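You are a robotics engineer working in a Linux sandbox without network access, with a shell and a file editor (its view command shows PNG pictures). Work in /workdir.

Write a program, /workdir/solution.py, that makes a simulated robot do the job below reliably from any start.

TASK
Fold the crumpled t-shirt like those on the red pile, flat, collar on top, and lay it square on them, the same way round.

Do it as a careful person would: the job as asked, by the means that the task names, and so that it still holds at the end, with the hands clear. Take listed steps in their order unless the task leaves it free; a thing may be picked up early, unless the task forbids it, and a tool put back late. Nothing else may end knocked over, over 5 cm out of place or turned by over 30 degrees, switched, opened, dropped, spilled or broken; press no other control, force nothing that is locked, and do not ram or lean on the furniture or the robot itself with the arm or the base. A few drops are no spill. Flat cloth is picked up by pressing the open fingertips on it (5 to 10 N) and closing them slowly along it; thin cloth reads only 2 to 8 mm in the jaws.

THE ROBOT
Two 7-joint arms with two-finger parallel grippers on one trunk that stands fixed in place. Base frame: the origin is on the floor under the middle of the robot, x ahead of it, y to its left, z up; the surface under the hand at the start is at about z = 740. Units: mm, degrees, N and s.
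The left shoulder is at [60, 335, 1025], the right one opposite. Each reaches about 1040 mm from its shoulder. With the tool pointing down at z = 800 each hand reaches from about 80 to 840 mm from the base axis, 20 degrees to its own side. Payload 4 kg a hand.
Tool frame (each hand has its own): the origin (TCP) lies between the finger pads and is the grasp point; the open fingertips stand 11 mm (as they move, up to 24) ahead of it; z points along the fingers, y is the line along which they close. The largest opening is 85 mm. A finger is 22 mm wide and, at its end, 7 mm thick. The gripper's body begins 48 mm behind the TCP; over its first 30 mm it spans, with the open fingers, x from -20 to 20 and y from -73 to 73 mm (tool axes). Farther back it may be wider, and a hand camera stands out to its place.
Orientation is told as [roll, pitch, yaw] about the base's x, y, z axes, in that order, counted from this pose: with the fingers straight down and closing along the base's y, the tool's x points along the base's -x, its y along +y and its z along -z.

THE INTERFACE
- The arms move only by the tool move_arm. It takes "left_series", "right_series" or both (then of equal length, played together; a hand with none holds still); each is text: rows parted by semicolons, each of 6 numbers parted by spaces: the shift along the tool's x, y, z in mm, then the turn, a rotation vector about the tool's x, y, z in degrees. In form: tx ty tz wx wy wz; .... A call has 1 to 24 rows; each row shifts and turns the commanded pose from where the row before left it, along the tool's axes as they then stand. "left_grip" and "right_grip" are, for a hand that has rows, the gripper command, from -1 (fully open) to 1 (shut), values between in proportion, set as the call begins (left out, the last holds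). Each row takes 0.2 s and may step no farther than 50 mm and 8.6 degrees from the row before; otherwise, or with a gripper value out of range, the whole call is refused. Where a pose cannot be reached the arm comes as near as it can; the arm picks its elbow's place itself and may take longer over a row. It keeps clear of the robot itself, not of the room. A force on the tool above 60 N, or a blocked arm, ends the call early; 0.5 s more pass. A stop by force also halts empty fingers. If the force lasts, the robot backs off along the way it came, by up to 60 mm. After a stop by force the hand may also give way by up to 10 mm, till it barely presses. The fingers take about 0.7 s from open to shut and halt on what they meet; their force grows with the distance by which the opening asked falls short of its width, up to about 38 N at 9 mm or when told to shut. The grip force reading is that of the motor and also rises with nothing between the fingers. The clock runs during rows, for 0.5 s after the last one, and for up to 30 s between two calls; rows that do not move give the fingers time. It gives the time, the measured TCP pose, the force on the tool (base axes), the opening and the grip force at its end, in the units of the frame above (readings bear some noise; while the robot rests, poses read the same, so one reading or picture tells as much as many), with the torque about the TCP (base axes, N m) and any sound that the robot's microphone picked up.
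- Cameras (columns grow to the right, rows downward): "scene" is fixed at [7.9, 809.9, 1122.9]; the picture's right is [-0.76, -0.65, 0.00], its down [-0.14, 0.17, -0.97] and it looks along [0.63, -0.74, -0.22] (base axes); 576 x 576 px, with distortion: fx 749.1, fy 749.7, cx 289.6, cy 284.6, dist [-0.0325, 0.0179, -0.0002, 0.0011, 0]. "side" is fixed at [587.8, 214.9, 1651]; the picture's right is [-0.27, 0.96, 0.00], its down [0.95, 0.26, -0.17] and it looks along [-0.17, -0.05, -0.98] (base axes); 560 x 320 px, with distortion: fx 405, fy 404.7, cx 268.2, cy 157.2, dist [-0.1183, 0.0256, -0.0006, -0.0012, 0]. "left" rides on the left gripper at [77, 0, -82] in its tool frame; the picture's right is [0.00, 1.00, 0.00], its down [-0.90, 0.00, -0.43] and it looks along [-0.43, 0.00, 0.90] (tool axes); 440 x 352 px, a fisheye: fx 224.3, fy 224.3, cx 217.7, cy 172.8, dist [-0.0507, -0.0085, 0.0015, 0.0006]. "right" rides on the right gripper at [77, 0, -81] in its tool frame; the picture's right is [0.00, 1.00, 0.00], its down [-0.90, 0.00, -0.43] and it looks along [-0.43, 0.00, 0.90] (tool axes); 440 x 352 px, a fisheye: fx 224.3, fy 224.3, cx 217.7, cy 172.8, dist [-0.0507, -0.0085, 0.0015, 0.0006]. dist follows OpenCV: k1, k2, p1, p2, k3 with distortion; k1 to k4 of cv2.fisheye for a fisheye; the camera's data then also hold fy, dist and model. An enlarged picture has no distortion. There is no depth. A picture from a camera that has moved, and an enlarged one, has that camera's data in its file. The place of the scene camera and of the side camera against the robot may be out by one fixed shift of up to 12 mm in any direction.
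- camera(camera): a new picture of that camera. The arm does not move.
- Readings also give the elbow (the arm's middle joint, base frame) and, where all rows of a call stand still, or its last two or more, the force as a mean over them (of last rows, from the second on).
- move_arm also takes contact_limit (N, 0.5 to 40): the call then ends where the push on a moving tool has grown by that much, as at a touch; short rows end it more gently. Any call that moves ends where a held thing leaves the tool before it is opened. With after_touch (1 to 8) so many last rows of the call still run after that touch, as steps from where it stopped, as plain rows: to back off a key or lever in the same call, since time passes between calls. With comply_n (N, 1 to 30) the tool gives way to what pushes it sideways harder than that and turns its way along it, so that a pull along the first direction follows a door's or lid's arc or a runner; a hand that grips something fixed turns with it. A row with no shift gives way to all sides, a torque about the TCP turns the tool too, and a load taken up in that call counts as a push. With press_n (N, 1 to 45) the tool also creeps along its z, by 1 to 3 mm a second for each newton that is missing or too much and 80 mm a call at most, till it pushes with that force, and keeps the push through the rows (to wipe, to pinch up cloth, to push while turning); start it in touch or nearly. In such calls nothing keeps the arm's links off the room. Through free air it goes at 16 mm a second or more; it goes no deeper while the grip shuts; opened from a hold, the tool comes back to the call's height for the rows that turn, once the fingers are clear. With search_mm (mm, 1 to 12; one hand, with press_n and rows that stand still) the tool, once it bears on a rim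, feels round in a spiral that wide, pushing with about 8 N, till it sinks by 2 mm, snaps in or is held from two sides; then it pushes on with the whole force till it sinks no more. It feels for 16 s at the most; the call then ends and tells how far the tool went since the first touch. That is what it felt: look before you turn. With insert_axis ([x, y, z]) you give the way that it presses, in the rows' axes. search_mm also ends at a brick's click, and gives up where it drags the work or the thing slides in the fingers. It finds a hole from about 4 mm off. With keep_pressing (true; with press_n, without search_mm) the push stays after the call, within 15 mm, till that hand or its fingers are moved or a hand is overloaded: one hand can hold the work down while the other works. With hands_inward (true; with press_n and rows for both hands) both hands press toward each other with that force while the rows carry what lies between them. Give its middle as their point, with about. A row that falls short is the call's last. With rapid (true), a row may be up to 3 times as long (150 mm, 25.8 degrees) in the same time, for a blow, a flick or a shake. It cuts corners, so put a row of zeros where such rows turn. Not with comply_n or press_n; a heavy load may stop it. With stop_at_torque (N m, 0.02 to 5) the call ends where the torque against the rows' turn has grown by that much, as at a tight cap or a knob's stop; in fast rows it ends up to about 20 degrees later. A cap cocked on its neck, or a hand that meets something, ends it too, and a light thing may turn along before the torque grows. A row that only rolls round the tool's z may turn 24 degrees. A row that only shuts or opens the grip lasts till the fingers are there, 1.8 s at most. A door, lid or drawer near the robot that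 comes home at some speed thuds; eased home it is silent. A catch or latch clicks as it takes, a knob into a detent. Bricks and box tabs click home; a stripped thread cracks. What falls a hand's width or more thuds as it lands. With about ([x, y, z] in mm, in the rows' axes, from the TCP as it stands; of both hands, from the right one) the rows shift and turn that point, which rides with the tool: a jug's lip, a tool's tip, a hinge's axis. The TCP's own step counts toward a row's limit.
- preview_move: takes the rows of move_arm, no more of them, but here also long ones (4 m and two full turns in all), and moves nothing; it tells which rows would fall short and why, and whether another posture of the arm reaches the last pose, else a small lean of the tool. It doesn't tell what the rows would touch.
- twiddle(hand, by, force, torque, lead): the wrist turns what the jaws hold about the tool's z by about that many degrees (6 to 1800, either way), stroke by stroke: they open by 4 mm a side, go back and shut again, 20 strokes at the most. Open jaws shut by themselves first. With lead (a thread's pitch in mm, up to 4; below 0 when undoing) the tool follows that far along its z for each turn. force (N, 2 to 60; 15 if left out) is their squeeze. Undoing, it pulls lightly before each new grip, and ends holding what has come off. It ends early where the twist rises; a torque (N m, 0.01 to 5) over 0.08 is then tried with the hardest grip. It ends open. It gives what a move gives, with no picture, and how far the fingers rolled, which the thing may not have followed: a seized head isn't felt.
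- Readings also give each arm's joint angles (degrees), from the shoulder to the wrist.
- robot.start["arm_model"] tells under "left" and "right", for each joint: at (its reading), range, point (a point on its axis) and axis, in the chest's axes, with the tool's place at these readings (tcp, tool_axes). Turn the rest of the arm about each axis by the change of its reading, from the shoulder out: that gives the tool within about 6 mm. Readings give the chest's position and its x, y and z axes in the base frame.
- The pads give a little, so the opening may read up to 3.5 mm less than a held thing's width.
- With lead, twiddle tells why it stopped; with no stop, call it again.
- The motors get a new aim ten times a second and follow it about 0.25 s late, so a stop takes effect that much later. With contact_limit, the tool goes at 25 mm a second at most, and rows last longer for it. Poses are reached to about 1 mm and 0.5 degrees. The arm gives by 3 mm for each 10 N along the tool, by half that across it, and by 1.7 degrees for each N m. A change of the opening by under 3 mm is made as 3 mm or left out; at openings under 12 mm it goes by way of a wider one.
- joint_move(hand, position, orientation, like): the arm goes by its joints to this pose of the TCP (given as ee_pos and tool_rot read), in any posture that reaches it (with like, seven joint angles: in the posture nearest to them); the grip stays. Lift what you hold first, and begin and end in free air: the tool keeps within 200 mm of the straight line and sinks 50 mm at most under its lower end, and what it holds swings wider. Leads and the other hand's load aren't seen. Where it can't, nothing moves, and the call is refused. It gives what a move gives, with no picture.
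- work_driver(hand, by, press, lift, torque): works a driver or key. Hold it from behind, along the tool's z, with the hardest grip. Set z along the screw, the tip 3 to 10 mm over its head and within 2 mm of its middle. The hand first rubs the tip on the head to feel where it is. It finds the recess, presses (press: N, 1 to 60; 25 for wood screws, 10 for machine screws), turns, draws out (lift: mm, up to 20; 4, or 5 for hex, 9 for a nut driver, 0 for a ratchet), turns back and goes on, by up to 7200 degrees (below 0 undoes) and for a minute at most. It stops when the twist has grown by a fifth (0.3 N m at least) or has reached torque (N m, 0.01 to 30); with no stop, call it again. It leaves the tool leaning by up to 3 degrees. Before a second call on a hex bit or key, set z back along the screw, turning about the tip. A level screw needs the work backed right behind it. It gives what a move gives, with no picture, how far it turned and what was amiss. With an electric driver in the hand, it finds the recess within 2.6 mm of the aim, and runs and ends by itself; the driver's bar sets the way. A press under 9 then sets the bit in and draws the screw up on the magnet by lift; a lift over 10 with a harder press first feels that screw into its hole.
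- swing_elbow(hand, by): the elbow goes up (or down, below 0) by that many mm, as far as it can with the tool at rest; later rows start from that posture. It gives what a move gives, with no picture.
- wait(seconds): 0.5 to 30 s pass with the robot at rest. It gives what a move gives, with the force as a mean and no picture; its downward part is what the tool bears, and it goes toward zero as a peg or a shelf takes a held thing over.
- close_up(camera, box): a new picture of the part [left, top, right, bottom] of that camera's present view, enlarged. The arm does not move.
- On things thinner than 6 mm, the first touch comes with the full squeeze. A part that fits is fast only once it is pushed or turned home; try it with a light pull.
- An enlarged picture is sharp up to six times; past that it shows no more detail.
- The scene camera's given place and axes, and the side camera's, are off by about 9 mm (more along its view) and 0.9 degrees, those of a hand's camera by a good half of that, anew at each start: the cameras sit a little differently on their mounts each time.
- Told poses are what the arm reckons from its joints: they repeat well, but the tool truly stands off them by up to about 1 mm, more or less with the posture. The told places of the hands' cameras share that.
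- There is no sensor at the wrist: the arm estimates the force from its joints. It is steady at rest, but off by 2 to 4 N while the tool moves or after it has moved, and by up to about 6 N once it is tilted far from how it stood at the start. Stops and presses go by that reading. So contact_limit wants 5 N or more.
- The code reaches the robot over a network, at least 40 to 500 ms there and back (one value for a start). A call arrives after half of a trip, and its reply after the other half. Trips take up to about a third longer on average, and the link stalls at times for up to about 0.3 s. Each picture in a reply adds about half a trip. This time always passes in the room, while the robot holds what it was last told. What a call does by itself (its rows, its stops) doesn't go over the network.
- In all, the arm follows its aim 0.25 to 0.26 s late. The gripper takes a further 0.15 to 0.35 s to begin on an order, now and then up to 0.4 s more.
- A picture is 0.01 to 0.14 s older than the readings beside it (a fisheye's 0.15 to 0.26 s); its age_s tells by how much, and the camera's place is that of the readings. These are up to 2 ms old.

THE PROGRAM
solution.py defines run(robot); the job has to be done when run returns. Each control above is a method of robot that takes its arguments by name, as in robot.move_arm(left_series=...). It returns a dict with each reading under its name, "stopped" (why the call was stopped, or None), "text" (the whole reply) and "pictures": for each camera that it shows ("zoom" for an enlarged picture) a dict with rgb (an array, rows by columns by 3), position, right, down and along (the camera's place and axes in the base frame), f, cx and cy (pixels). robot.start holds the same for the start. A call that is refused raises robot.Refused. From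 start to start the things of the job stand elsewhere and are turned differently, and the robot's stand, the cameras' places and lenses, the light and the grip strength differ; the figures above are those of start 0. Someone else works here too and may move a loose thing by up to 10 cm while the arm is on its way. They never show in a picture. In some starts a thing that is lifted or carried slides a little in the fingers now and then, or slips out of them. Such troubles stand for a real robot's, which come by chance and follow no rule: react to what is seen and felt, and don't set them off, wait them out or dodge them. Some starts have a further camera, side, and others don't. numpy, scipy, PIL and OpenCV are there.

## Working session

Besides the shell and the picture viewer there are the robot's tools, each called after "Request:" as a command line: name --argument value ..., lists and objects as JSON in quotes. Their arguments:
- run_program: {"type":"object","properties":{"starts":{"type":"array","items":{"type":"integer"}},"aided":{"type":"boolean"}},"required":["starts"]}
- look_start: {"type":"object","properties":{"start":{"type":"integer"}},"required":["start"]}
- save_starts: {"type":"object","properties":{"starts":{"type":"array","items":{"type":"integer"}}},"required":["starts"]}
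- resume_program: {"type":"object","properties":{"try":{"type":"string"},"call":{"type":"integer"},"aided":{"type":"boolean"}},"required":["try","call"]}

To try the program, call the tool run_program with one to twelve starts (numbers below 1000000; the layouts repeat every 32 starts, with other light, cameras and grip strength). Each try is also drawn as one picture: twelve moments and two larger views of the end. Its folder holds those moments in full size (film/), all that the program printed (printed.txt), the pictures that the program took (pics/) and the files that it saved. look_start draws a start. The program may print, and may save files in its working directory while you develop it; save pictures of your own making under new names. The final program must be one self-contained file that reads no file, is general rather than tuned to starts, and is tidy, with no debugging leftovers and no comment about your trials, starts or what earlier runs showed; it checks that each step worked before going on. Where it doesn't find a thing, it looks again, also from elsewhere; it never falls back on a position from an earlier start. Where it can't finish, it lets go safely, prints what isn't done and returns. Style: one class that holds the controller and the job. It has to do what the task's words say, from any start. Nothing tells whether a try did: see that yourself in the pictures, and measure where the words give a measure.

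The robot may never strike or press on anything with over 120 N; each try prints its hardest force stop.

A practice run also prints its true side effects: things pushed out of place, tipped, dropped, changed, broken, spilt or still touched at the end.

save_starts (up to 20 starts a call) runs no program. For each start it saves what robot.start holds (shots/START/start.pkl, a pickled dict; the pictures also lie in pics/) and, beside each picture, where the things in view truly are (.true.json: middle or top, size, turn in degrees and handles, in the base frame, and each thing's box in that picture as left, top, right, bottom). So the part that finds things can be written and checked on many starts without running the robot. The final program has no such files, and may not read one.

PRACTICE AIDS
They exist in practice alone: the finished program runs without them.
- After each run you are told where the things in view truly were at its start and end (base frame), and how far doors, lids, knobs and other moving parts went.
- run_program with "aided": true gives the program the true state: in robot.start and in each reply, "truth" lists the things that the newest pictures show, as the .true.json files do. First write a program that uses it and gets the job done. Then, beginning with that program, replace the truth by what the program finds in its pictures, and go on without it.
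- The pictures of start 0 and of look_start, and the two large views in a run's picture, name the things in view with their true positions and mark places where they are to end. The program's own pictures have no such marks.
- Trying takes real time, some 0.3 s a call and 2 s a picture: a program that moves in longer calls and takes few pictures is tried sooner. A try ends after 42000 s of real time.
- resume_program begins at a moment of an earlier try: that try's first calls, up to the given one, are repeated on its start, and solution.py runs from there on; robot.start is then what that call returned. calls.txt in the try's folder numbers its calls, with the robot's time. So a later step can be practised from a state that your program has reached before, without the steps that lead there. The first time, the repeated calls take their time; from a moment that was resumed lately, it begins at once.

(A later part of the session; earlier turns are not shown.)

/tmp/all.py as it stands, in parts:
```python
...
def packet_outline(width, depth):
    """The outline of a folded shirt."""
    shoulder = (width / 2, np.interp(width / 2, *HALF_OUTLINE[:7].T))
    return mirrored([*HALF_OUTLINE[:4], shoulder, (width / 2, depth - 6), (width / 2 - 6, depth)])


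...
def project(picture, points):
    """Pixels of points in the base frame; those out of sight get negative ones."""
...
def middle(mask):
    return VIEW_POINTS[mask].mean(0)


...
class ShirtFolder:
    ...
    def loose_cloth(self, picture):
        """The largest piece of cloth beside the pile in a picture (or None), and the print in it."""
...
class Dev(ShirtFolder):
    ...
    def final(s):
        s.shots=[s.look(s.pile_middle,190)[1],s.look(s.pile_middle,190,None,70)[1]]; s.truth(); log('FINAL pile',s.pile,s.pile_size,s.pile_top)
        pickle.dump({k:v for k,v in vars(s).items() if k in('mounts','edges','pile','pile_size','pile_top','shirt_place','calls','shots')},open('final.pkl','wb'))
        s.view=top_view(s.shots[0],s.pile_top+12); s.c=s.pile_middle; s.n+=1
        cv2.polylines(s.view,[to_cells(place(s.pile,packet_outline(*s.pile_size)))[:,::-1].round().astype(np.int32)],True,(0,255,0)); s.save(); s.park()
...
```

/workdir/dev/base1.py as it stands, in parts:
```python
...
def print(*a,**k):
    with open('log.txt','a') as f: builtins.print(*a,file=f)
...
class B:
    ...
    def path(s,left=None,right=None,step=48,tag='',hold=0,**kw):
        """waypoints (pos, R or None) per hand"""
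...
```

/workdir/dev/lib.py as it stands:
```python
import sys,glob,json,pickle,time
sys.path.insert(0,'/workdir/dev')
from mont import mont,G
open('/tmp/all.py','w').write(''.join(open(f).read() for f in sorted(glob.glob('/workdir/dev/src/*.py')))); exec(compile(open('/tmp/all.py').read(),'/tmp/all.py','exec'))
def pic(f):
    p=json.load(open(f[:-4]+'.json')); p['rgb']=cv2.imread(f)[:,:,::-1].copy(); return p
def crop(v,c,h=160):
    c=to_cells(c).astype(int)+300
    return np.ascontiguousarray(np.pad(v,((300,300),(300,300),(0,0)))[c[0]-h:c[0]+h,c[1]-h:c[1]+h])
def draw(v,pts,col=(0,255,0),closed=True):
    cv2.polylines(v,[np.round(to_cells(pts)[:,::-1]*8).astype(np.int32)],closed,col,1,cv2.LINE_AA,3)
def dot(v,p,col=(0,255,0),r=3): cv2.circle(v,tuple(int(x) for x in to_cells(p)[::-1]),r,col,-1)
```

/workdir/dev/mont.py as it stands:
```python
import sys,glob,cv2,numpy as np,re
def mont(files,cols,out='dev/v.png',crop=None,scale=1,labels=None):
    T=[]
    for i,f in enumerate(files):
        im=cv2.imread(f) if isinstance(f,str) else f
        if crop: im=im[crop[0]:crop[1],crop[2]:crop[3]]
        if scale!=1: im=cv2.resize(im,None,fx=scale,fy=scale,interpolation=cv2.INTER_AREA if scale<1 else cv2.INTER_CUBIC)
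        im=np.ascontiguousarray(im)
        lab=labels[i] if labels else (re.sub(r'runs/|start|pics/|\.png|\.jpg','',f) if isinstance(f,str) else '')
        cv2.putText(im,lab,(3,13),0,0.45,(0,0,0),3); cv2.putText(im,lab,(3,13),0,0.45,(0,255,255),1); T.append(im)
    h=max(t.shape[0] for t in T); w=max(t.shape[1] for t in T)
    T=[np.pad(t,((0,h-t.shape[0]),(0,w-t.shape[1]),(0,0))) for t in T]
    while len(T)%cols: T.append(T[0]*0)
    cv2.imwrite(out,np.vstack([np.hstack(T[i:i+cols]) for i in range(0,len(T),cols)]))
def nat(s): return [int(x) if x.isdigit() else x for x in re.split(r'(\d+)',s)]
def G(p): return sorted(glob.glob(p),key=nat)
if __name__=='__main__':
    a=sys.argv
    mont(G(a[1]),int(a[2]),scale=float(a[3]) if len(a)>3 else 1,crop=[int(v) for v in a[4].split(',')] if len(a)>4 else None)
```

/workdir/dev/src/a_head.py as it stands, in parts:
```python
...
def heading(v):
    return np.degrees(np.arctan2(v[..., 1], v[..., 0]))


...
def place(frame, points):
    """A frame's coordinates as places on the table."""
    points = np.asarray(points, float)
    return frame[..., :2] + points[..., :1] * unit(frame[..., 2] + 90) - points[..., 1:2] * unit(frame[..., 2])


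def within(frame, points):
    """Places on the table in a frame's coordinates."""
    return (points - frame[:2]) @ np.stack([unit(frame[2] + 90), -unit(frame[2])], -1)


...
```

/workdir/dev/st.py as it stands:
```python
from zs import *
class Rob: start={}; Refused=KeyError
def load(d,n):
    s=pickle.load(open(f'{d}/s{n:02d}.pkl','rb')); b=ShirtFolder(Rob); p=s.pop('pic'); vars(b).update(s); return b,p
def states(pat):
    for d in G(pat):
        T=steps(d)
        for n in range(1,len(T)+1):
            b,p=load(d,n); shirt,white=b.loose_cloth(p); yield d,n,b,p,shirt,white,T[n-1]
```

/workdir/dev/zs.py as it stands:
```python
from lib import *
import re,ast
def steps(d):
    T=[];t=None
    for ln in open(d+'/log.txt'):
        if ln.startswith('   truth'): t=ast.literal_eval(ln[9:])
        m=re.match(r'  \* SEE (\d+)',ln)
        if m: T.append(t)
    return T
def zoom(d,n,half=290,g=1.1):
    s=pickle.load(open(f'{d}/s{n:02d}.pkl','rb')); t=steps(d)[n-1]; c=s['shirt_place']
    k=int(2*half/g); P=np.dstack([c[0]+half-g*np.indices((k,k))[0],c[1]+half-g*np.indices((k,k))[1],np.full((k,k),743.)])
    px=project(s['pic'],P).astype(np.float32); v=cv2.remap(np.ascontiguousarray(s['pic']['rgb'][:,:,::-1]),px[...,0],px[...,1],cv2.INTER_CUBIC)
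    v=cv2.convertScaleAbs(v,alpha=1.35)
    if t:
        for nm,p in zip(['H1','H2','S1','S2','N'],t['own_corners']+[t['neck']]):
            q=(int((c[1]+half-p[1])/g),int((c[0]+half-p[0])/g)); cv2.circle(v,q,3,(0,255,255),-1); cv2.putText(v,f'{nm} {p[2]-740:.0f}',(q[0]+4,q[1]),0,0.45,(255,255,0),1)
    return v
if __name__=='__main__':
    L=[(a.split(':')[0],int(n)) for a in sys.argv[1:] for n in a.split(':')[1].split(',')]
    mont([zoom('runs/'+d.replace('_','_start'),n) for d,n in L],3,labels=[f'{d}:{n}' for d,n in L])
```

View /workdir/dev/v.png

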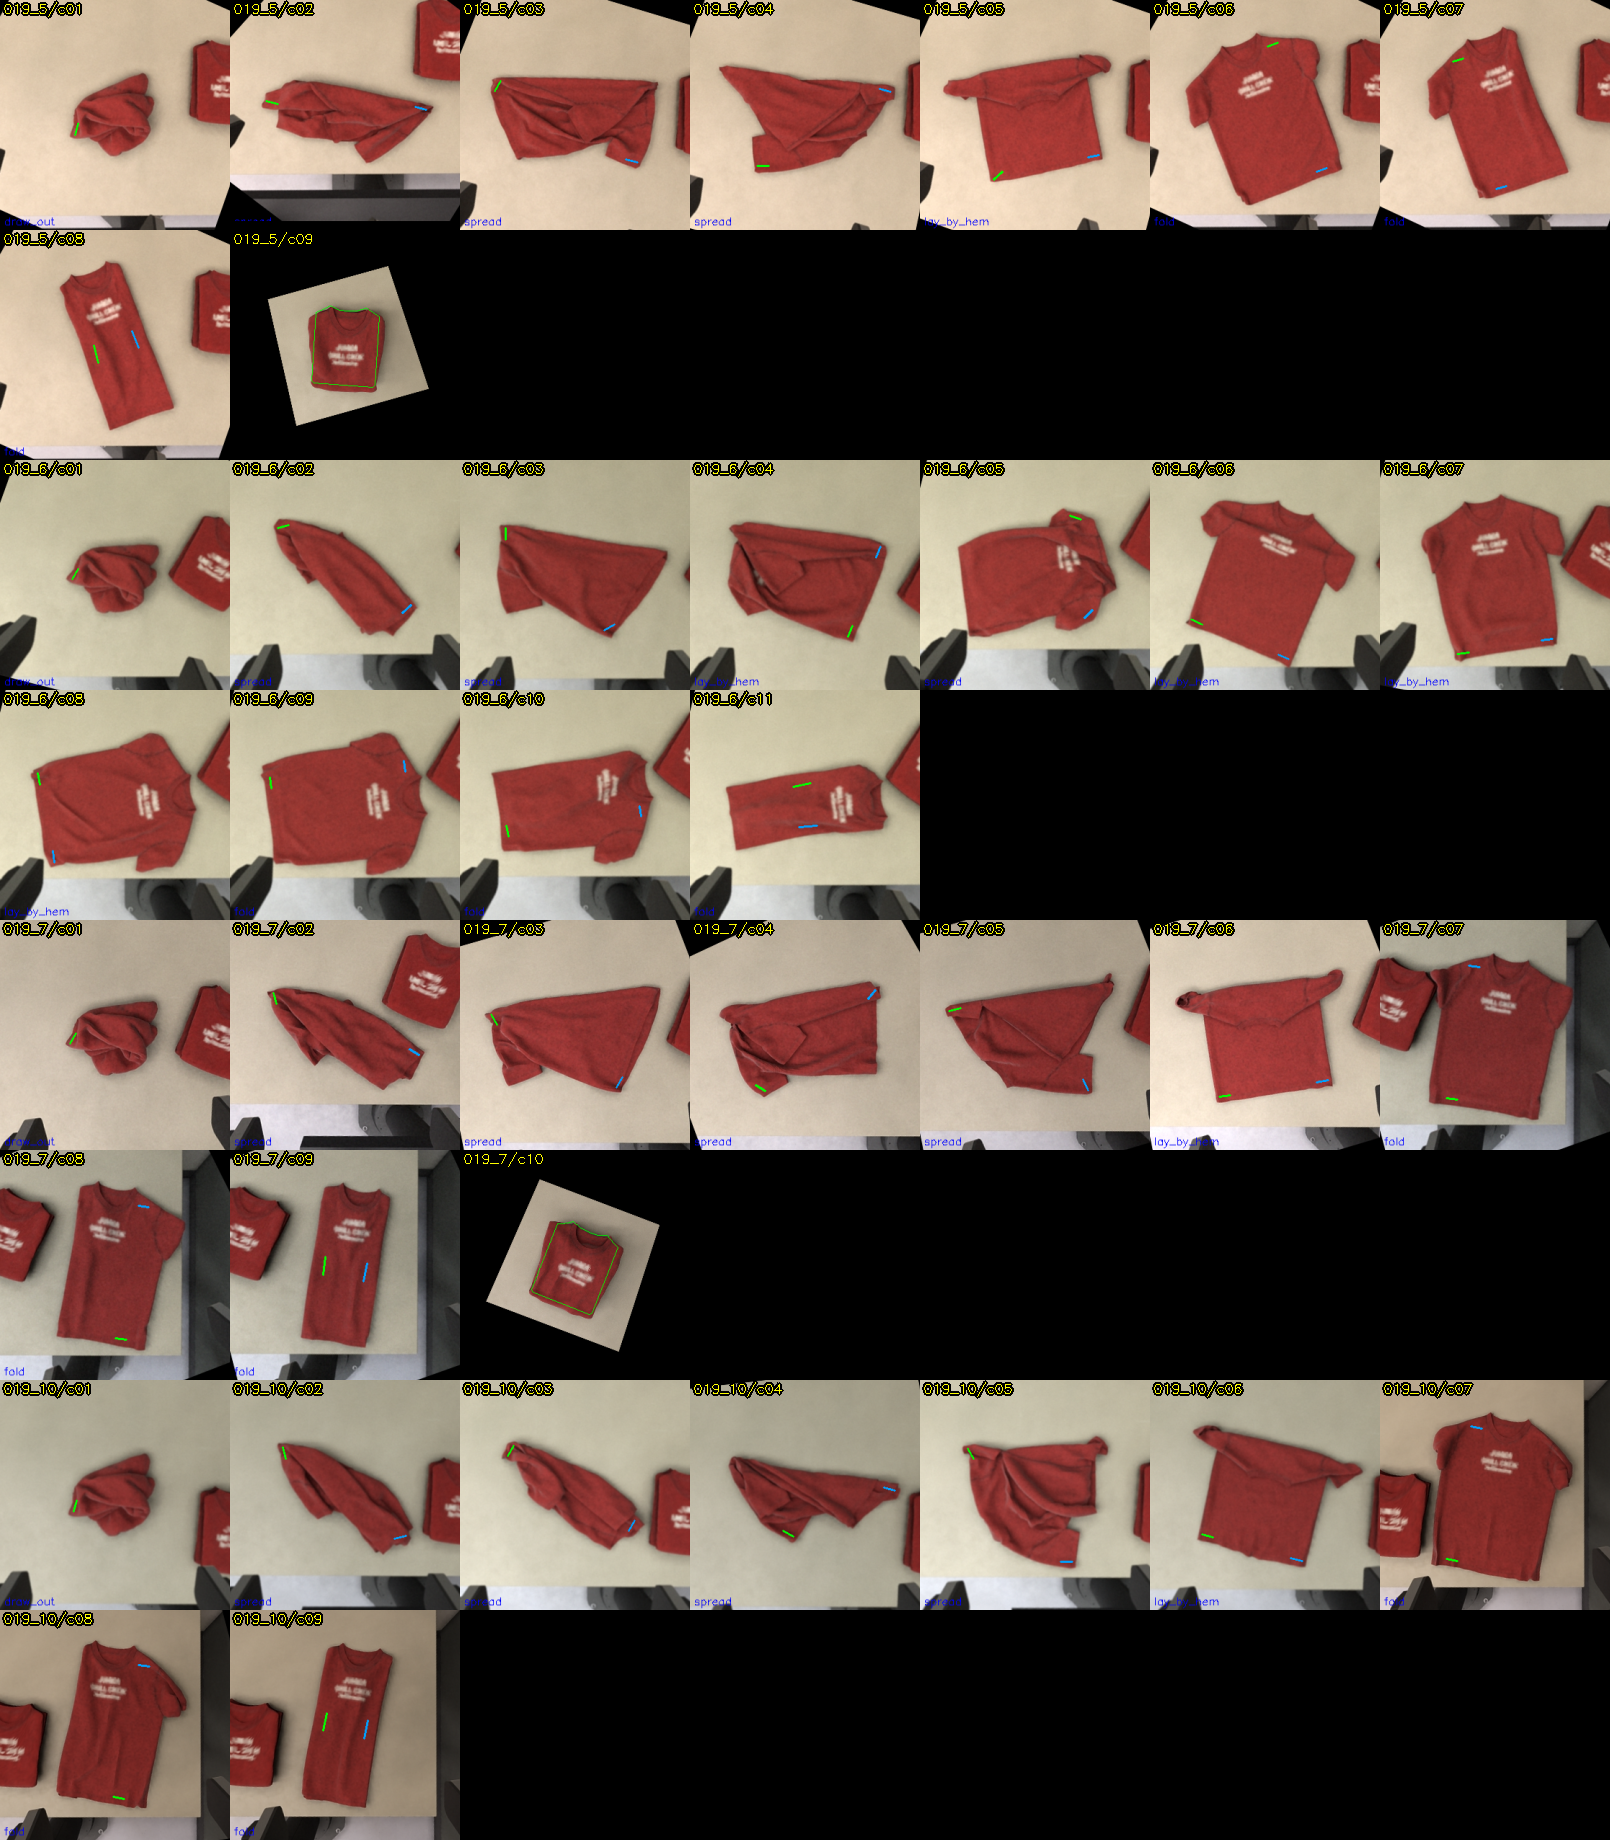

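```bash
cd /workdir; ls runs/019_start5 runs/019_start5/film; cat > dev/fin.py <<'E'
from lib import *
def fview(s,p,h,half=170,g=0.65):
    k=int(2*half/g); I=np.indices((k,k)); fr=s['pile']; P=place(fr,np.dstack([half-g*I[1],s['pile_size'][1]/2-half+g*I[0]]))
    px=project(p,np.dstack([P,np.full((k,k),h)])).astype(np.float32); v=cv2.remap(np.ascontiguousarray(p['rgb'][:,:,::-1]),px[...,0],px[...,1],cv2.INTER_CUBIC)
    v=cv2.convertScaleAbs(v,alpha=1.3); o=packet_outline(*s['pile_size']); q=np.c_[(half-o[:,0])/g,(o[:,1]+half-s['pile_size'][1]/2)/g]
    cv2.polylines(v,[q.round().astype(np.int32)],True,(0,255,0),1,cv2.LINE_AA); return v
if __name__=='__main__':
    T=[];L=[]
    for f in G(sys.argv[1]+'/final.pkl'):
        s=pickle.load(open(f,'rb')); T.append(fview(s,s['shots'][0],s['pile_top']+14)); L.append(f[5:-10]); print(f,s['pile'],s['pile_size'],s['pile_top'])
    mont(T,int(sys.argv[2]),labels=L,scale=float(sys.argv[3]))
E
python3 dev/fin.py 'runs/019_*' 2 1.3; grep -E '\* (tuck|hem)' runs/019_start{5,6,7,9,10}/log.txt | cut -c10-200
```

```text
runs/019_start5:
c01.png
c02.png
c03.png
c04.png
c05.png
c06.png
c07.png
c08.png
c09.png
calls.txt
film
film.png
final.pkl
log.txt
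pics
printed.txt
s01.pkl
s02.pkl
s03.pkl
s04.pkl
s05.pkl
s06.pkl
s07.pkl
s08.pkl
solution.py

runs/019_start5/film:
00_0s.png
01_27s.png
02_51s.png
03_69s.png
04_87s.png
05_108s.png
06_140s.png
07_170s.png
08_201s.png
09_241s.png
10_303s.png
11_344s.png
runs/019_start5/final.pkl [ 707.3 -191.9  356.4] [176.9 217.9] 778.7114232999114
runs/019_start7/final.pkl [723.3  82.5 338.4] [180.3 223.1] 773.6584054124653
start5/log.txt:  * hem False [836.3 211.2  11.2] body [  2.   36.5 120.6 131.6] sleeves [30.8 62.5 76.6] print 0.0
start5/log.txt:  * hem True [715.6 200.2  21.3] body [ 1.5  2.7  7.3 16.6] sleeves [15.1 31.7 50.5] print 3584.0
start5/log.txt:  * tuck [731.2 167.5  18.7] {-1: np.float64(83.14822045545358)} body [ 1.2  1.9  7.5 18.1] print 3420.0 [  2.7 128.1]
start5/log.txt:  * tuck [719.8 195.7  20.4] {-1: np.float64(89.86861877433185), 1: np.float64(92.89274253796707)} body [1.4 2.  3.2 8.4] print 3600.0 [ -1.1 122.4]
start6/log.txt:  * hem False [792.9 517.1  67.4] body [ 11.2  29.1  62.6 108.6] sleeves [ 57.2 146.  175.7] print 168.0
start6/log.txt:  * hem True [783.8 280.7 -21.6] body [ 3.2 10.1 19.6 21.4] sleeves [ 5.1 10.8 23.4] print 3524.0
start6/log.txt:  * hem True [801.8 264.    8.2] body [ 3.5  5.3  9.7 17.8] sleeves [25.4 41.  55.5] print 4152.0
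start6/log.txt:  * hem True [569.1  58.2 -80.2] body [ 3.2  7.7 19.5 27.1] sleeves [22.2 41.2 58.3] print 4140.0
start6/log.txt:  * hem True [562.6  54.9 -82.8] body [ 2.   4.4 10.2 20.3] sleeves [15.4 40.5 57. ] print 4236.0
start6/log.txt:  * tuck [609.1  56.4 -81.4] {1: np.float64(77.15595794253218)} body [ 1.6  2.9  6.8 15.4] print 3712.0 [ -6.7 127.7]
start6/log.txt:  * tuck [588.2  52.4 -81.3] {1: np.float64(86.81266390222862), -1: np.float64(89.91101148849559)} body [ 2.4  4.6  6.9 22.5] print 4224.0 [-13.1 127.7]
start7/log.txt:  * hem False [801.  516.1   8.2] body [  3.6  29.3 113.9 126. ] sleeves [13.6 40.  69.2] print 0.0
start7/log.txt:  * hem True [ 752.2 -186.1   -9.6] body [1.8 3.1 4.5 7.6] sleeves [ 4.7  8.8 11.4] print 4000.0
start7/log.txt:  * tuck [ 755.5 -161.5   -9.6] {1: np.float64(90.08723814225786)} body [1.4 2.3 3.9 7.2] print 3912.0 [  1.8 125.9]
start7/log.txt:  * tuck [ 746.7 -187.5   -9. ] {1: np.float64(99.2973397047731), -1: np.float64(85.45130228165065)} body [1.  1.6 2.4 7.7] print 4168.0 [  3.9 122.1]
start9/log.txt:  * hem False [764.9 363.2  -8.5] body [  3.3  25.3 111.5 123.9] sleeves [18.5 44.2 69.3] print 0.0
start9/log.txt:  * hem True [ 651.4 -200.2    2.9] body [1.4 2.4 3.9 6.8] sleeves [ 5.3 13.  34.6] print 0.0
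start9/log.txt:  * hem True [859.6 -68.7  24.2] body [ 3.4 12.5 25.5 31.1] sleeves [25.5 37.2 56.6] print 2876.0
start9/log.txt:  * hem True [ 654.2 -226.3   -1.7] body [ 2.7  3.5  5.4 11.6] sleeves [33.  48.6 58.6] print 3692.0
start9/log.txt:  * tuck [ 653.3 -192.3   -1.3] {1: np.float64(79.94288861472124)} body [1.5 2.9 6.3 9.3] print 3712.0 [  2.3 119.2]
start10/log.txt:  * hem False [800.  334.7 -15.1] body [  4.5  25.5 107.3 118.2] sleeves [17.6 40.9 59.9] print 0.0
start10/log.txt:  * hem True [ 752.5 -291.2  -10.4] body [1.9 3.  4.3 8.3] sleeves [18.7 34.5 47.5] print 3488.0
start10/log.txt:  * tuck [ 759.7 -269.2  -10.9] {1: np.float64(91.67044469895035)} body [1.4 2.4 4.2 6.6] print 3468.0 [  3.9 123.8]
start10/log.txt:  * tuck [ 749.7 -294.   -10.4] {1: np.float64(97.56891547421904), -1: np.float64(83.08740200339373)} body [1.4 2.3 3.8 8.5] print 3652.0 [  5.8 118.9]
```

View /workdir/dev/v.png

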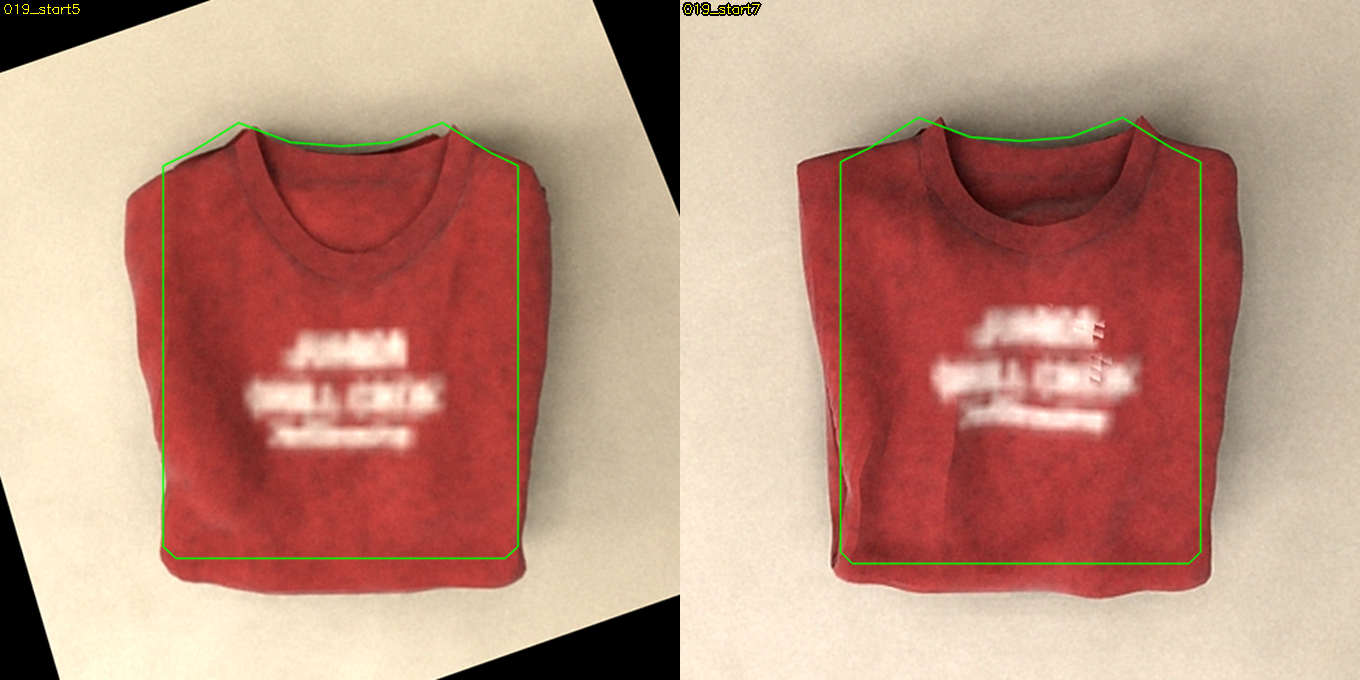

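View /workdir/runs/019_start7/film.png

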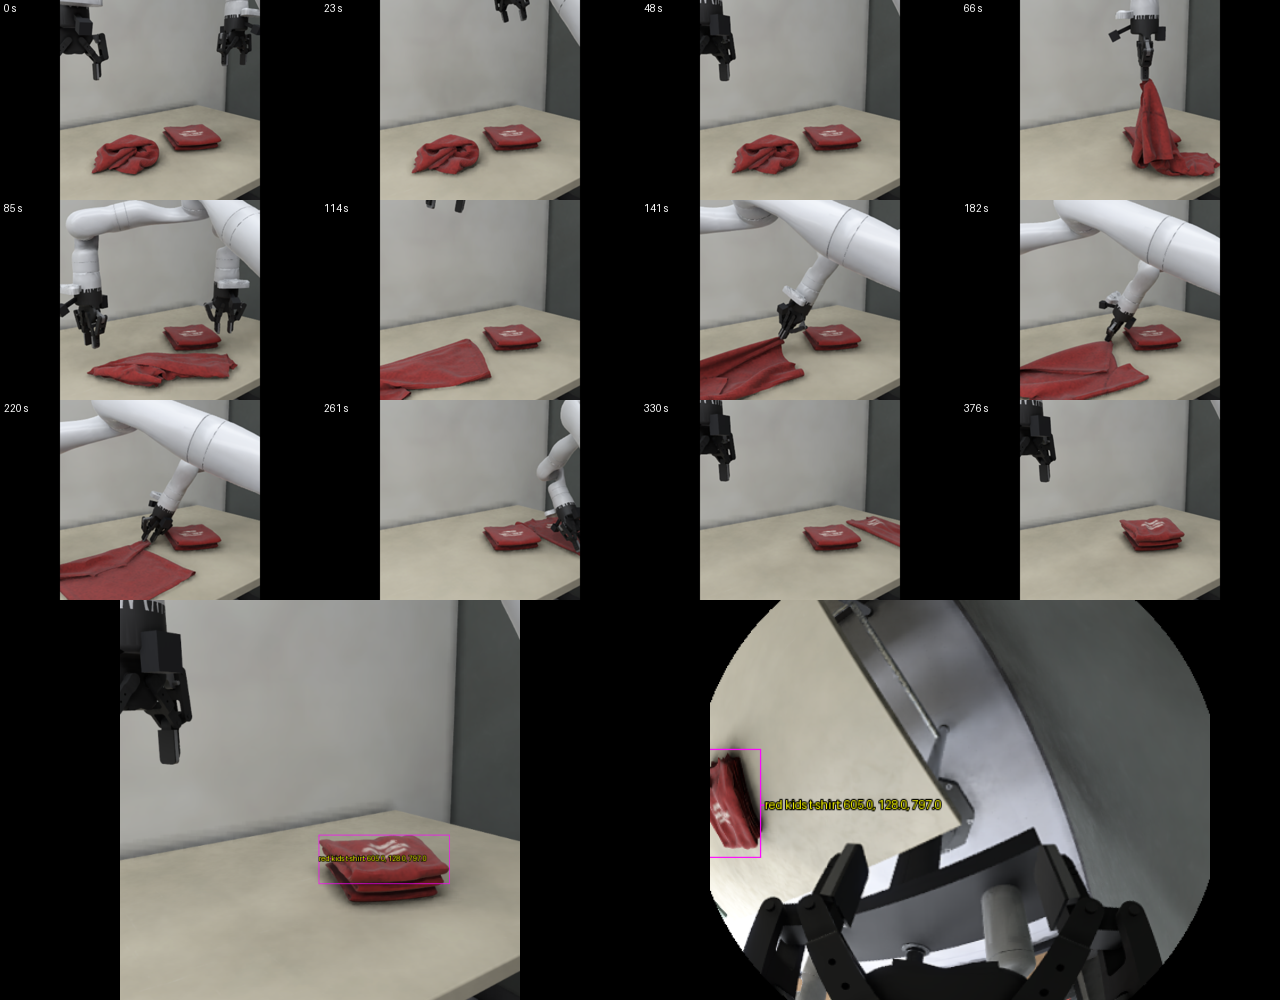

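```bash
cd /workdir; cat > dev/seq.py <<'E'
import sys; sys.path.insert(0,'dev')
from mont import *
fs=[]; n=int(sys.argv[3]) if len(sys.argv)>3 else 0; C=int(sys.argv[4]) if len(sys.argv)>4 else 9
for s in sys.argv[2].split(','):
    f=G(f'runs/{sys.argv[1]}_start{s}/c*.png')[n:]; fs+=f+[np.zeros((320,320,3),np.uint8)]*(-len(f)%C)
mont(fs,C,scale=1800/C/300,crop=(10,320,10,310))
E
python3 dev/seq.py 019 0,1,2,3,4,8,9,11 1 9; grep -E '\* (hem)' runs/019_start{0,1,2,3,4,8}/log.txt | cut -c10-200
```

```text
start0/log.txt:  * hem False [804.2 307.2 -12.5] body [ 12.1  36.9 119.1 129.4] sleeves [20.4 58.3 76. ] print 0.0
start0/log.txt:  * hem True [506.2  98.  -81.4] body [ 2.6 11.1 19.5 25.1] sleeves [14.6 19.7 52.8] print 3916.0
start0/log.txt:  * hem True [755.5 306.3 -14.1] body [ 3.5 10.3 41.6 52.8] sleeves [ 7.8 14.  24.9] print 3752.0
start0/log.txt:  * hem True [520.2  97.9 -79. ] body [ 3.8 10.7 21.  23.3] sleeves [23.9 39.  56.2] print 3908.0
start0/log.txt:  * hem False [543.4 102.3 -78.9] body [ 4.6 17.6 26.4 29. ] sleeves [31.7 53.3 78.5] print 3948.0
start1/log.txt:  * hem False [ 715.2 -291.1  -67.1] body [16.2 24.9 42.5 86.2] sleeves [104.8 135.6 155.6] print 0.0
start1/log.txt:  * hem False [598.8 -69.  -49.3] body [ 9.8 25.6 30.1 37.7] sleeves [52.8 74.1 99.6] print 0.0
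start1/log.txt:  * hem False [632.4 -16.6  -2.3] body [ 7.  15.5 21.3 25.4] sleeves [34.6 52.3 75.4] print 0.0
start1/log.txt:  * hem True [801.3 -94.   -1.1] body [ 4.6 13.7 20.9 23.1] sleeves [ 4.4 11.6 35.3] print 0.0
start1/log.txt:  * hem False [602.6 201.3  56.2] body [ 8.  15.4 23.8 44.9] sleeves [10.1 19.3 37.6] print 3396.0
start1/log.txt:  * hem False [642.1  28.4   4.1] body [ 7.5 15.  17.8 30.8] sleeves [16.6 45.2 71.5] print 3716.0
start1/log.txt:  * hem True [795.4 -90.1   1.3] body [ 4.2  8.9 12.2 15.1] sleeves [34.3 54.  80.1] print 3916.0
start2/log.txt:  * hem False [750.2 -62.  -61. ] body [  6.3  27.   80.7 120.2] sleeves [  8.2 159.7 187. ] print 0.0
start2/log.txt:  * hem True [557.8 351.8  80.2] body [ 2.2  6.2  9.8 11.8] sleeves [19.4 34.7 52.3] print 0.0
start2/log.txt:  * hem False [843.9 239.8  26.3] body [  2.   43.1 117.8 129.8] sleeves [27.9 50.6 69.1] print 0.0
start2/log.txt:  * hem True [578.8 351.6  79.5] body [ 2.6  7.2 13.  21.8] sleeves [32.5 56.7 76.2] print 3580.0
start2/log.txt:  * hem True [579.  352.6  78.9] body [ 1.6  3.9  6.  16.1] sleeves [14.3 35.4 57.5] print 3556.0
start3/log.txt:  * hem False [783.1 272.8 -24.3] body [  2.9  28.9 108.3 121.2] sleeves [19.9 48.5 69.8] print 0.0
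start3/log.txt:  * hem True [723.9 369.   11.6] body [ 4.   7.9 14.8 22.9] sleeves [28.8 42.2 54.9] print 0.0
start3/log.txt:  * hem False [825.2 324.6  13.2] body [  1.9  79.7 121.  132.6] sleeves [23.4 48.5 71.2] print 0.0
start3/log.txt:  * hem True [654.7 244.9  -0.5] body [ 1.4  2.3  5.1 31.6] sleeves [13.8 39.3 58.4] print 4156.0
start4/log.txt:  * hem False [ 583.6 -259.7  -82.4] body [ 20.8  45.4  74.  107.3] sleeves [ 52.8  92.7 144.1] print 0.0
start4/log.txt:  * hem False [ 555.6 -164.8  -60.1] body [25.4 45.6 61.9 79. ] sleeves [ 61.  122.3 150.7] print 0.0
start4/log.txt:  * hem False [ 638.4 -129.8  -34. ] body [22.7 33.1 42.1 56.9] sleeves [ 54.6  76.  110.5] print 0.0
start4/log.txt:  * hem True [731.2  37.2  -8.1] body [ 2.1  5.8 26.5 34.2] sleeves [19.2 36.7 54.9] print 0.0
start4/log.txt:  * hem False [688.6 -58.8 -31.6] body [ 3.3 17.4 36.3 48.1] sleeves [18.6 38.4 59.5] print 3816.0
start4/log.txt:  * hem True [637.1 -64.6 -39.6] body [ 2.   3.3  9.8 18.2] sleeves [25.7 46.2 65.7] print 3940.0
start4/log.txt:  * hem True [661.7 -73.7 -30. ] body [ 1.5  3.3  5.1 19. ] sleeves [21.  41.  52.8] print 3988.0
start8/log.txt:  * hem False [810.8  56.5  12.9] body [  3.   77.3 123.3 133.5] sleeves [24.3 53.9 72.1] print 0.0
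start8/log.txt:  * hem True [736.2 -12.7   0.5] body [ 2.1  3.2  5.3 15.6] sleeves [18.7 31.7 48.2] print 0.0
start8/log.txt:  * hem False [748.8 193.   46.2] body [10.  16.4 26.1 38.7] sleeves [10.3 52.2 77. ] print 3748.0
```

View /workdir/dev/v.png

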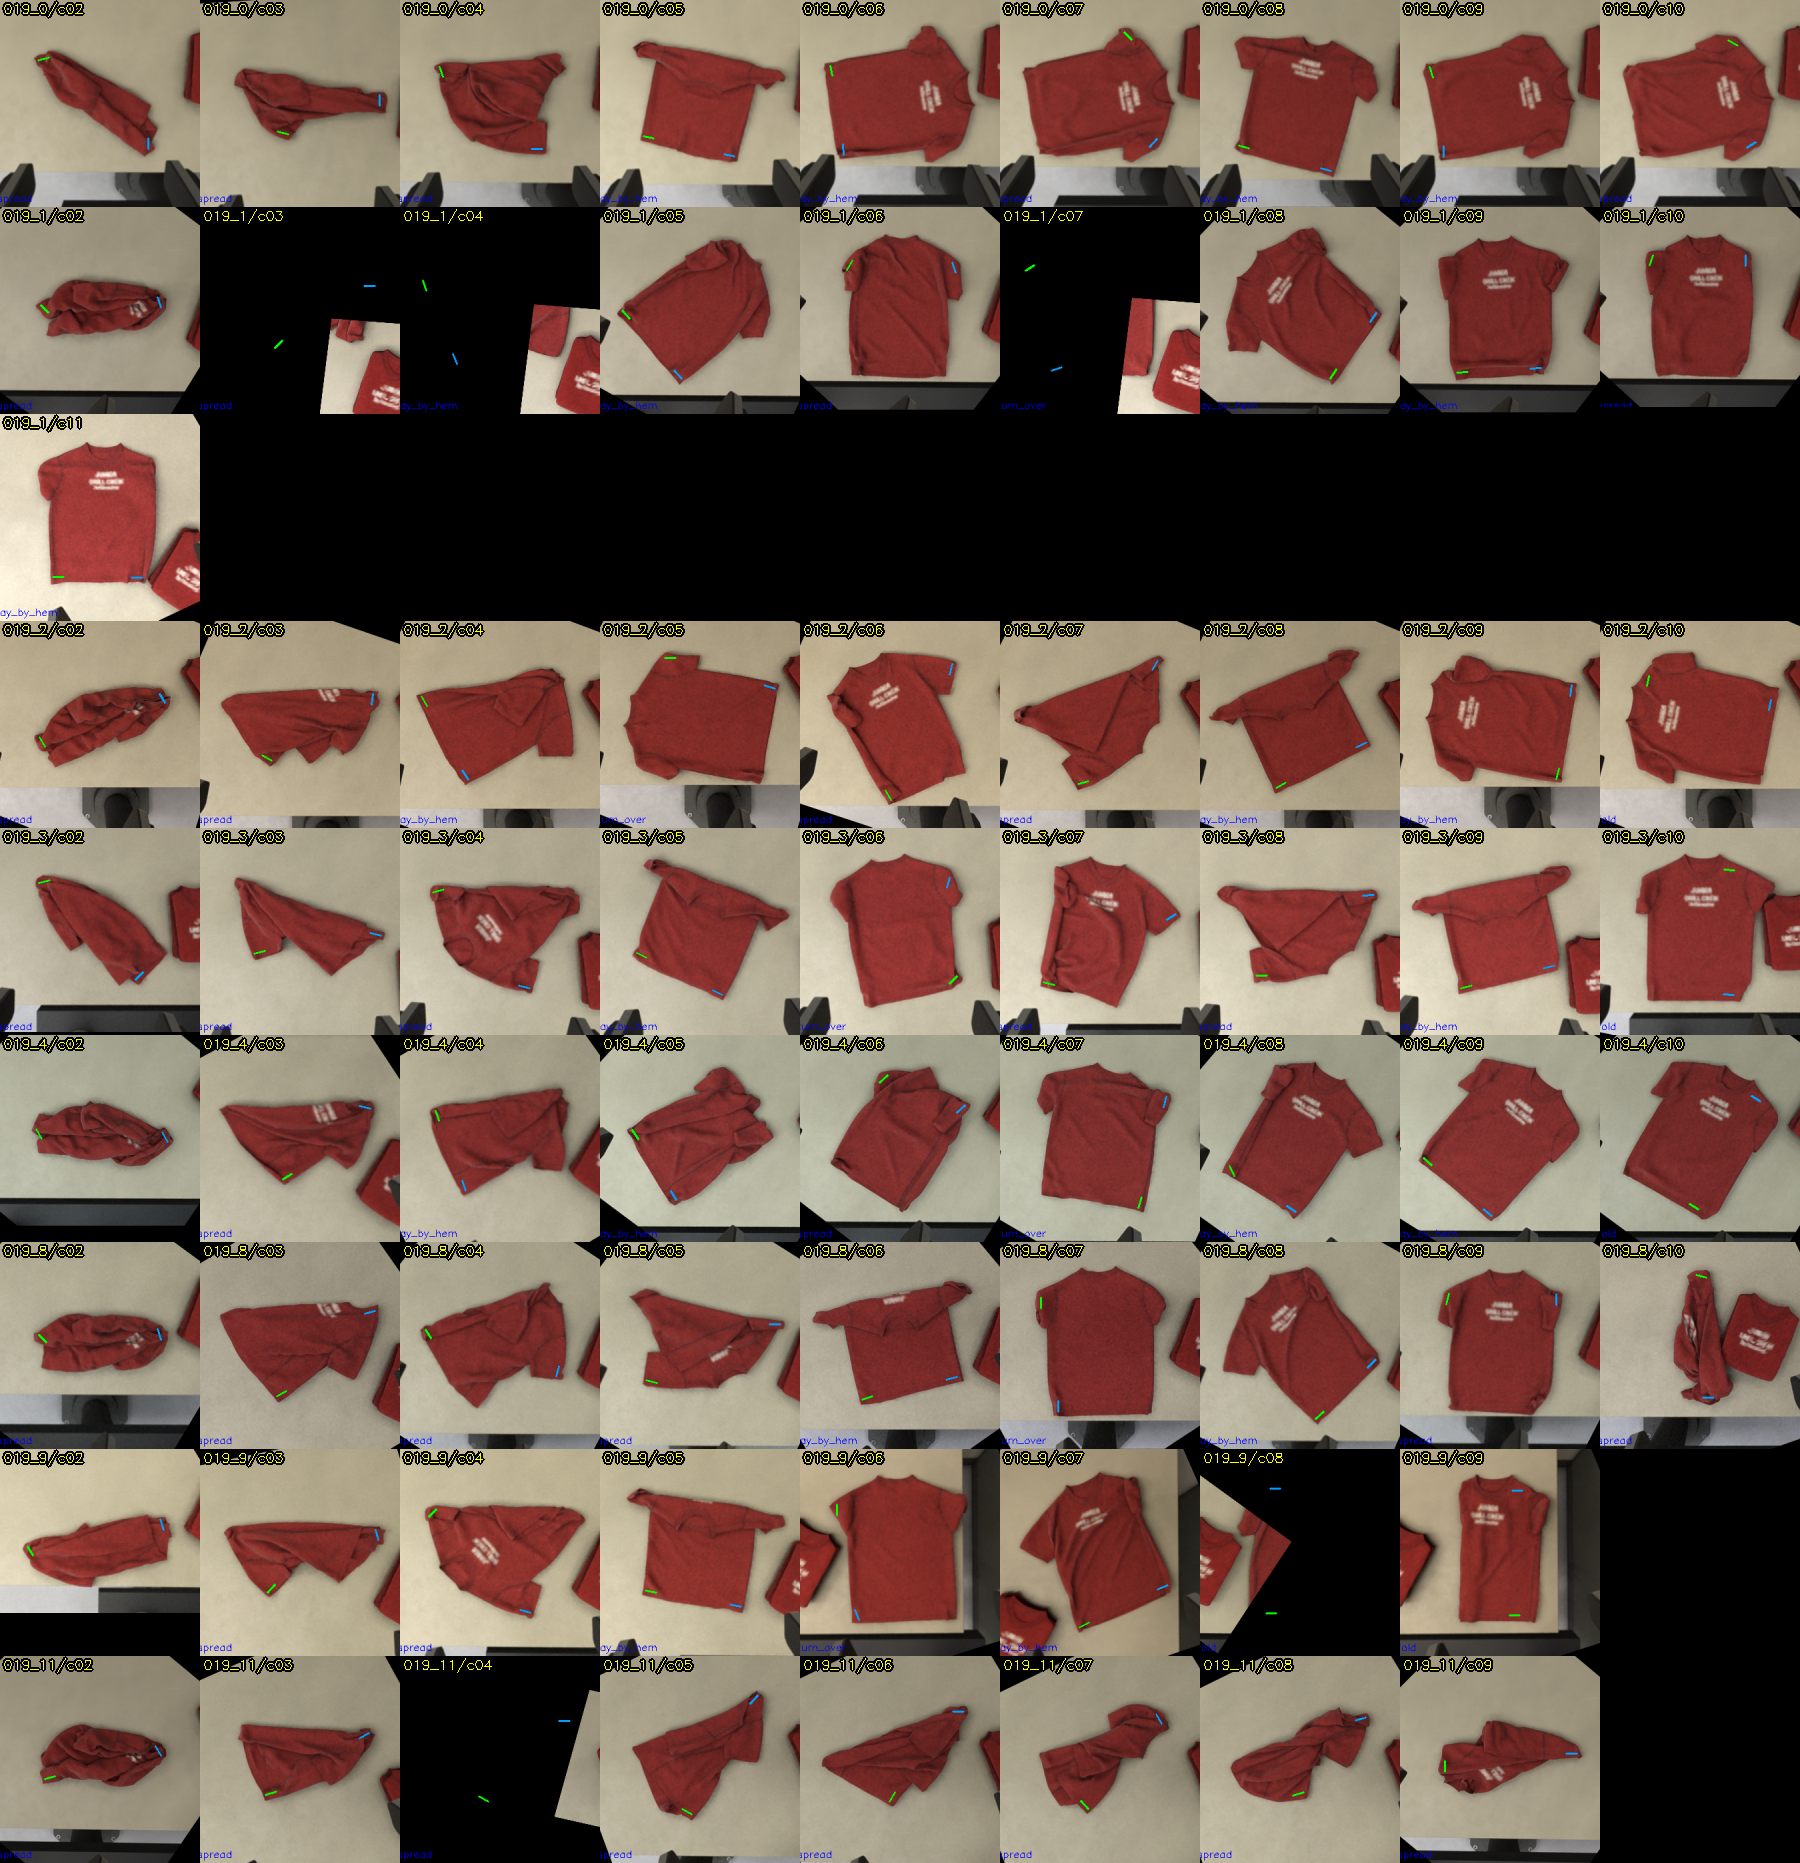

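```bash
cd /workdir; cat > dev/t2.py <<'E'
from st import *
for s,ns in((5,(6,7,8)),(7,(7,8,9)),(6,(9,10,11)),(10,(7,8,9))):
    T=steps(f'runs/019_start{s}')
    for n in ns:
        t=T[n-1]; C=np.array(t['own_corners']); N=np.array(t['neck'])[:2]; b,p=load(f'runs/019_start{s}',n); shirt,white=b.loose_cloth(p)
        fr=np.r_[N,heading(N-middle(shirt))]; print(s,n,within(fr,C[:,:2]).round().tolist(),C[:,2]-740,t['top_z'])
E
python3 dev/t2.py; grep -v plan runs/019_start2/log.txt | grep -A12 'SEE 1 ' | cut -c1-200; grep -v plan runs/019_start3/log.txt | grep -A12 'SEE 1 ' | cut -c1-200;  grep -A30 'SEE 5 ' runs/019_start0/log.txt | cut -c1-220; python3 dev/zs.py 019_2:1,2,3 019_3:1,2 019_8:10
```

```text
5 6 [[144.0, 419.0], [-149.0, 422.0], [-155.0, 105.0], [152.0, 115.0]] [2. 2. 3. 1.] 778.0
5 7 [[75.0, 442.0], [-133.0, 410.0], [54.0, 105.0], [141.0, 143.0]] [6. 2. 1. 1.] 765.0
5 8 [[30.0, 424.0], [-47.0, 428.0], [63.0, 97.0], [-36.0, 76.0]] [ 2.  2.  1. 10.] 764.0
7 7 [[146.0, 427.0], [-162.0, 411.0], [-165.0, 80.0], [193.0, 74.0]] [ 2.  9.  1. 18.] 778.0
7 8 [[102.0, 412.0], [-82.0, 443.0], [-172.0, 125.0], [49.0, 95.0]] [2. 9. 1. 1.] 768.0
7 9 [[28.0, 420.0], [-43.0, 412.0], [3.0, 75.0], [41.0, 103.0]] [ 2. 10.  7.  1.] 768.0
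6 9 [[141.0, 421.0], [-125.0, 416.0], [-156.0, 105.0], [153.0, 109.0]] [2. 3. 1. 1.] 769.0
6 10 [[96.0, 399.0], [-43.0, 433.0], [-156.0, 140.0], [57.0, 100.0]] [2. 2. 1. 1.] 778.0
6 11 [[7.0, 403.0], [-40.0, 408.0], [14.0, 97.0], [59.0, 115.0]] [2. 2. 1. 1.] 781.0
10 7 [[132.0, 425.0], [-149.0, 420.0], [-192.0, 137.0], [165.0, 98.0]] [8. 5. 8. 1.] 782.0
10 8 [[122.0, 410.0], [-68.0, 440.0], [-189.0, 163.0], [-37.0, 103.0]] [ 2.  5. 17.  1.] 766.0
10 9 [[32.0, 425.0], [-41.0, 413.0], [-10.0, 82.0], [-13.0, 95.0]] [ 2.  2.  7. 13.] 769.0
  * SEE 1 at call 32
  * area 33864.0 hem_lays 0 spreads 0
[   48] #33 t=57.2 pinch>park>travel 6r  L[433,620,1020,30,0,0] F[-0.6,0.2,0.0] w85.1 q[-3,30,59,79,-26,85,31] R[430,-620,1020,-30,0,0] F[1.8,-1.9,2.3] w85.1 q[-33,22,9,78,-3,79,11]
[   50] #34 t=60.0 pinch>pinch>travel 6r  L[617,179,829,45,2,0] F[-0.2,0.3,1.0] w31.8 q[42,54,55,76,-44,70,-31] R[431,-621,1020,-30,0,0] F[1.6,-1.7,0.8] w31.4 q[-33,23,8,78,-3,79,12]
      preview every row is in reach
[   62] #36 t=62.0 draw_out>pinch>pinch 1r  L[616,173,793,45,2,0] F[-0.1,0.9,0.2] w31.4 q[42,57,53,78,-45,66,-31]
[  106] #37 t=65.0 pinch>pinch>touch_down 6r  L[618,175,744,45,2,0] F[-1.7,-0.9,8.2] w31.8 q[42,61,51,79,-49,62,-28]
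[  179] #38 t=67.7 pinch>pinch>grip 1r  L[619,175,744,45,2,0] F[-0.2,1.3,8.7] w1.5 q[42,61,51,79,-49,61,-28]
[  288] #39 t=73.5 open_out>draw_out>lay_down 24r  L[517,171,981,45,5,-4] F[-0.4,-0.5,-0.3] w1.1 q[57,29,57,89,-24,70,-43]
[  324] #40 t=75.5 open_out>draw_out>lay_down 6r  L[618,-1,792,46,4,-3] F[-1.2,-0.1,-0.1] w1.1 q[52,61,47,62,-40,68,-55]
[  385] #41 t=79.1 open_out>draw_out>lay_down 2r  L[642,-46,746,45,3,-1] F[-0.4,-0.6,1.6] w1.1 q[47,71,44,45,-41,74,-62]
[  408] #42 t=80.5 draw_out>lay_down>grip 1r  L[642,-46,746,45,3,-1] F[0.0,-1.5,-0.1] w32.6 q[47,71,44,45,-41,74,-62]
[  428] #43 t=81.6 open_out>draw_out>lay_down 2r  L[648,-54,810,45,3,-1] F[-0.2,-0.2,-0.9] w32.6 q[45,69,45,35,-39,83,-66]
  * SEE 1 at call 32
  * area 33872.0 hem_lays 0 spreads 0
[   42] #33 t=44.5 pinch>park>travel 4r  L[430,620,1020,30,0,0] F[0.3,0.0,1.5] w85.1 q[99,-43,98,80,43,93,-27] R[431,-586,1021,-30,0,0] F[0.6,-0.1,-0.2] w85.1 q[-23,20,17,83,-6,78,10]
[   45] #34 t=51.2 pinch>park>unwind 0r  L[430,620,1020,30,0,0] F[0.6,-0.2,2.6] w85.1 q[-34,22,7,79,-2,79,10]
[   47] #35 t=53.7 pinch>pinch>travel 9r  L[453,433,830,-105,2,0] F[1.8,-0.4,0.3] w32.0 q[-35,31,-28,109,18,45,104] R[430,-586,1020,-30,0,0] F[1.5,-0.3,-1.3] w31.7 q[-23,20,17,83,-6,78,10]
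      preview every row is in reach
[   49] #37 t=54.6 draw_out>pinch>pinch 1r  L[451,434,794,-105,1,0] F[2.0,-0.6,2.2] w32.0 q[-33,35,-25,111,21,39,101]
[   80] #38 t=57.3 pinch>pinch>touch_down 6r  L[453,433,743,-105,2,0] F[-0.1,0.3,8.6] w32.0 q[-31,41,-21,113,24,31,98]
[  117] #39 t=59.1 pinch>pinch>grip 1r  L[454,433,743,-105,2,0] F[0.9,1.0,9.8] w1.9 q[-31,41,-22,112,24,31,98]
[  229] #40 t=65.5 open_out>draw_out>lay_down 24r  L[373,228,1014,-105,4,5] F[1.3,-1.1,-0.5] w1.9 q[-20,1,-35,107,-3,67,92]
[  263] #41 t=67.5 open_out>draw_out>lay_down 7r  L[521,406,791,-106,3,4] F[1.8,-1.3,1.1] w1.9 q[-27,39,-22,102,14,40,105]
[  323] #42 t=70.8 open_out>draw_out>lay_down 2r  L[554,445,745,-105,2,2] F[-0.4,-1.7,1.1] w1.9 q[-26,48,-19,93,17,41,106]
[  352] #43 t=72.4 draw_out>lay_down>grip 1r  L[554,445,745,-105,3,1] F[0.0,-0.1,0.5] w32.0 q[-27,48,-19,93,16,42,106]
  * SEE 5 at call 92
  * hem False [804.2 307.2 -12.5] body [ 12.1  36.9 119.1 129.4] sleeves [20.4 58.3 76. ] print 0.0
  * area 97220.0 hem_lays 0 spreads 3
      plan ['right', 'left'] 20.2 1.6
      plan ['left', 'right'] 9.7 0.6
      plan ['right', 'left'] 1326.4 10.9
      plan ['left', 'right'] 2.4 0.3
      plan ['right', 'left'] 13.7 1.4
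      plan ['left', 'right'] 24.6 1.5
      plan ['right', 'left'] 609.3 13.6
      plan ['right', 'left'] 26.0 0.7
      plan ['left', 'right'] 11.7 0.4
      plan ['right', 'left'] 3.1 0.2
      plan ['left', 'right'] 1081.3 18.6
      plan ['right', 'left'] 39.7 1.7
      plan ['left', 'right'] 9.2 0.4
      plan ['right', 'left'] 805.8 8.5
      plan ['right', 'left'] 71.5 5.3
      plan ['right', 'left'] 83.8 2.2
      plan ['left', 'right'] 1127.7 9.7
      plan ['right', 'left'] 2484.6 20.4
      plan ['left', 'right'] 16.3 0.9
      plan ['right', 'left'] 15.6 0.3
      plan ['left', 'right'] 11.5 0.8
      plan ['right', 'left'] 1525.3 15.8
      plan ['right', 'left'] 8.9 0.3
      plan ['left', 'right'] 3860.6 23.9
      plan ['right', 'left'] 6.1 0.1
      plan ['left', 'right'] 14.7 0.6
      plan ['right', 'left'] 2.9 0.2
      plan ['left', 'right'] 31.5 1.1
```

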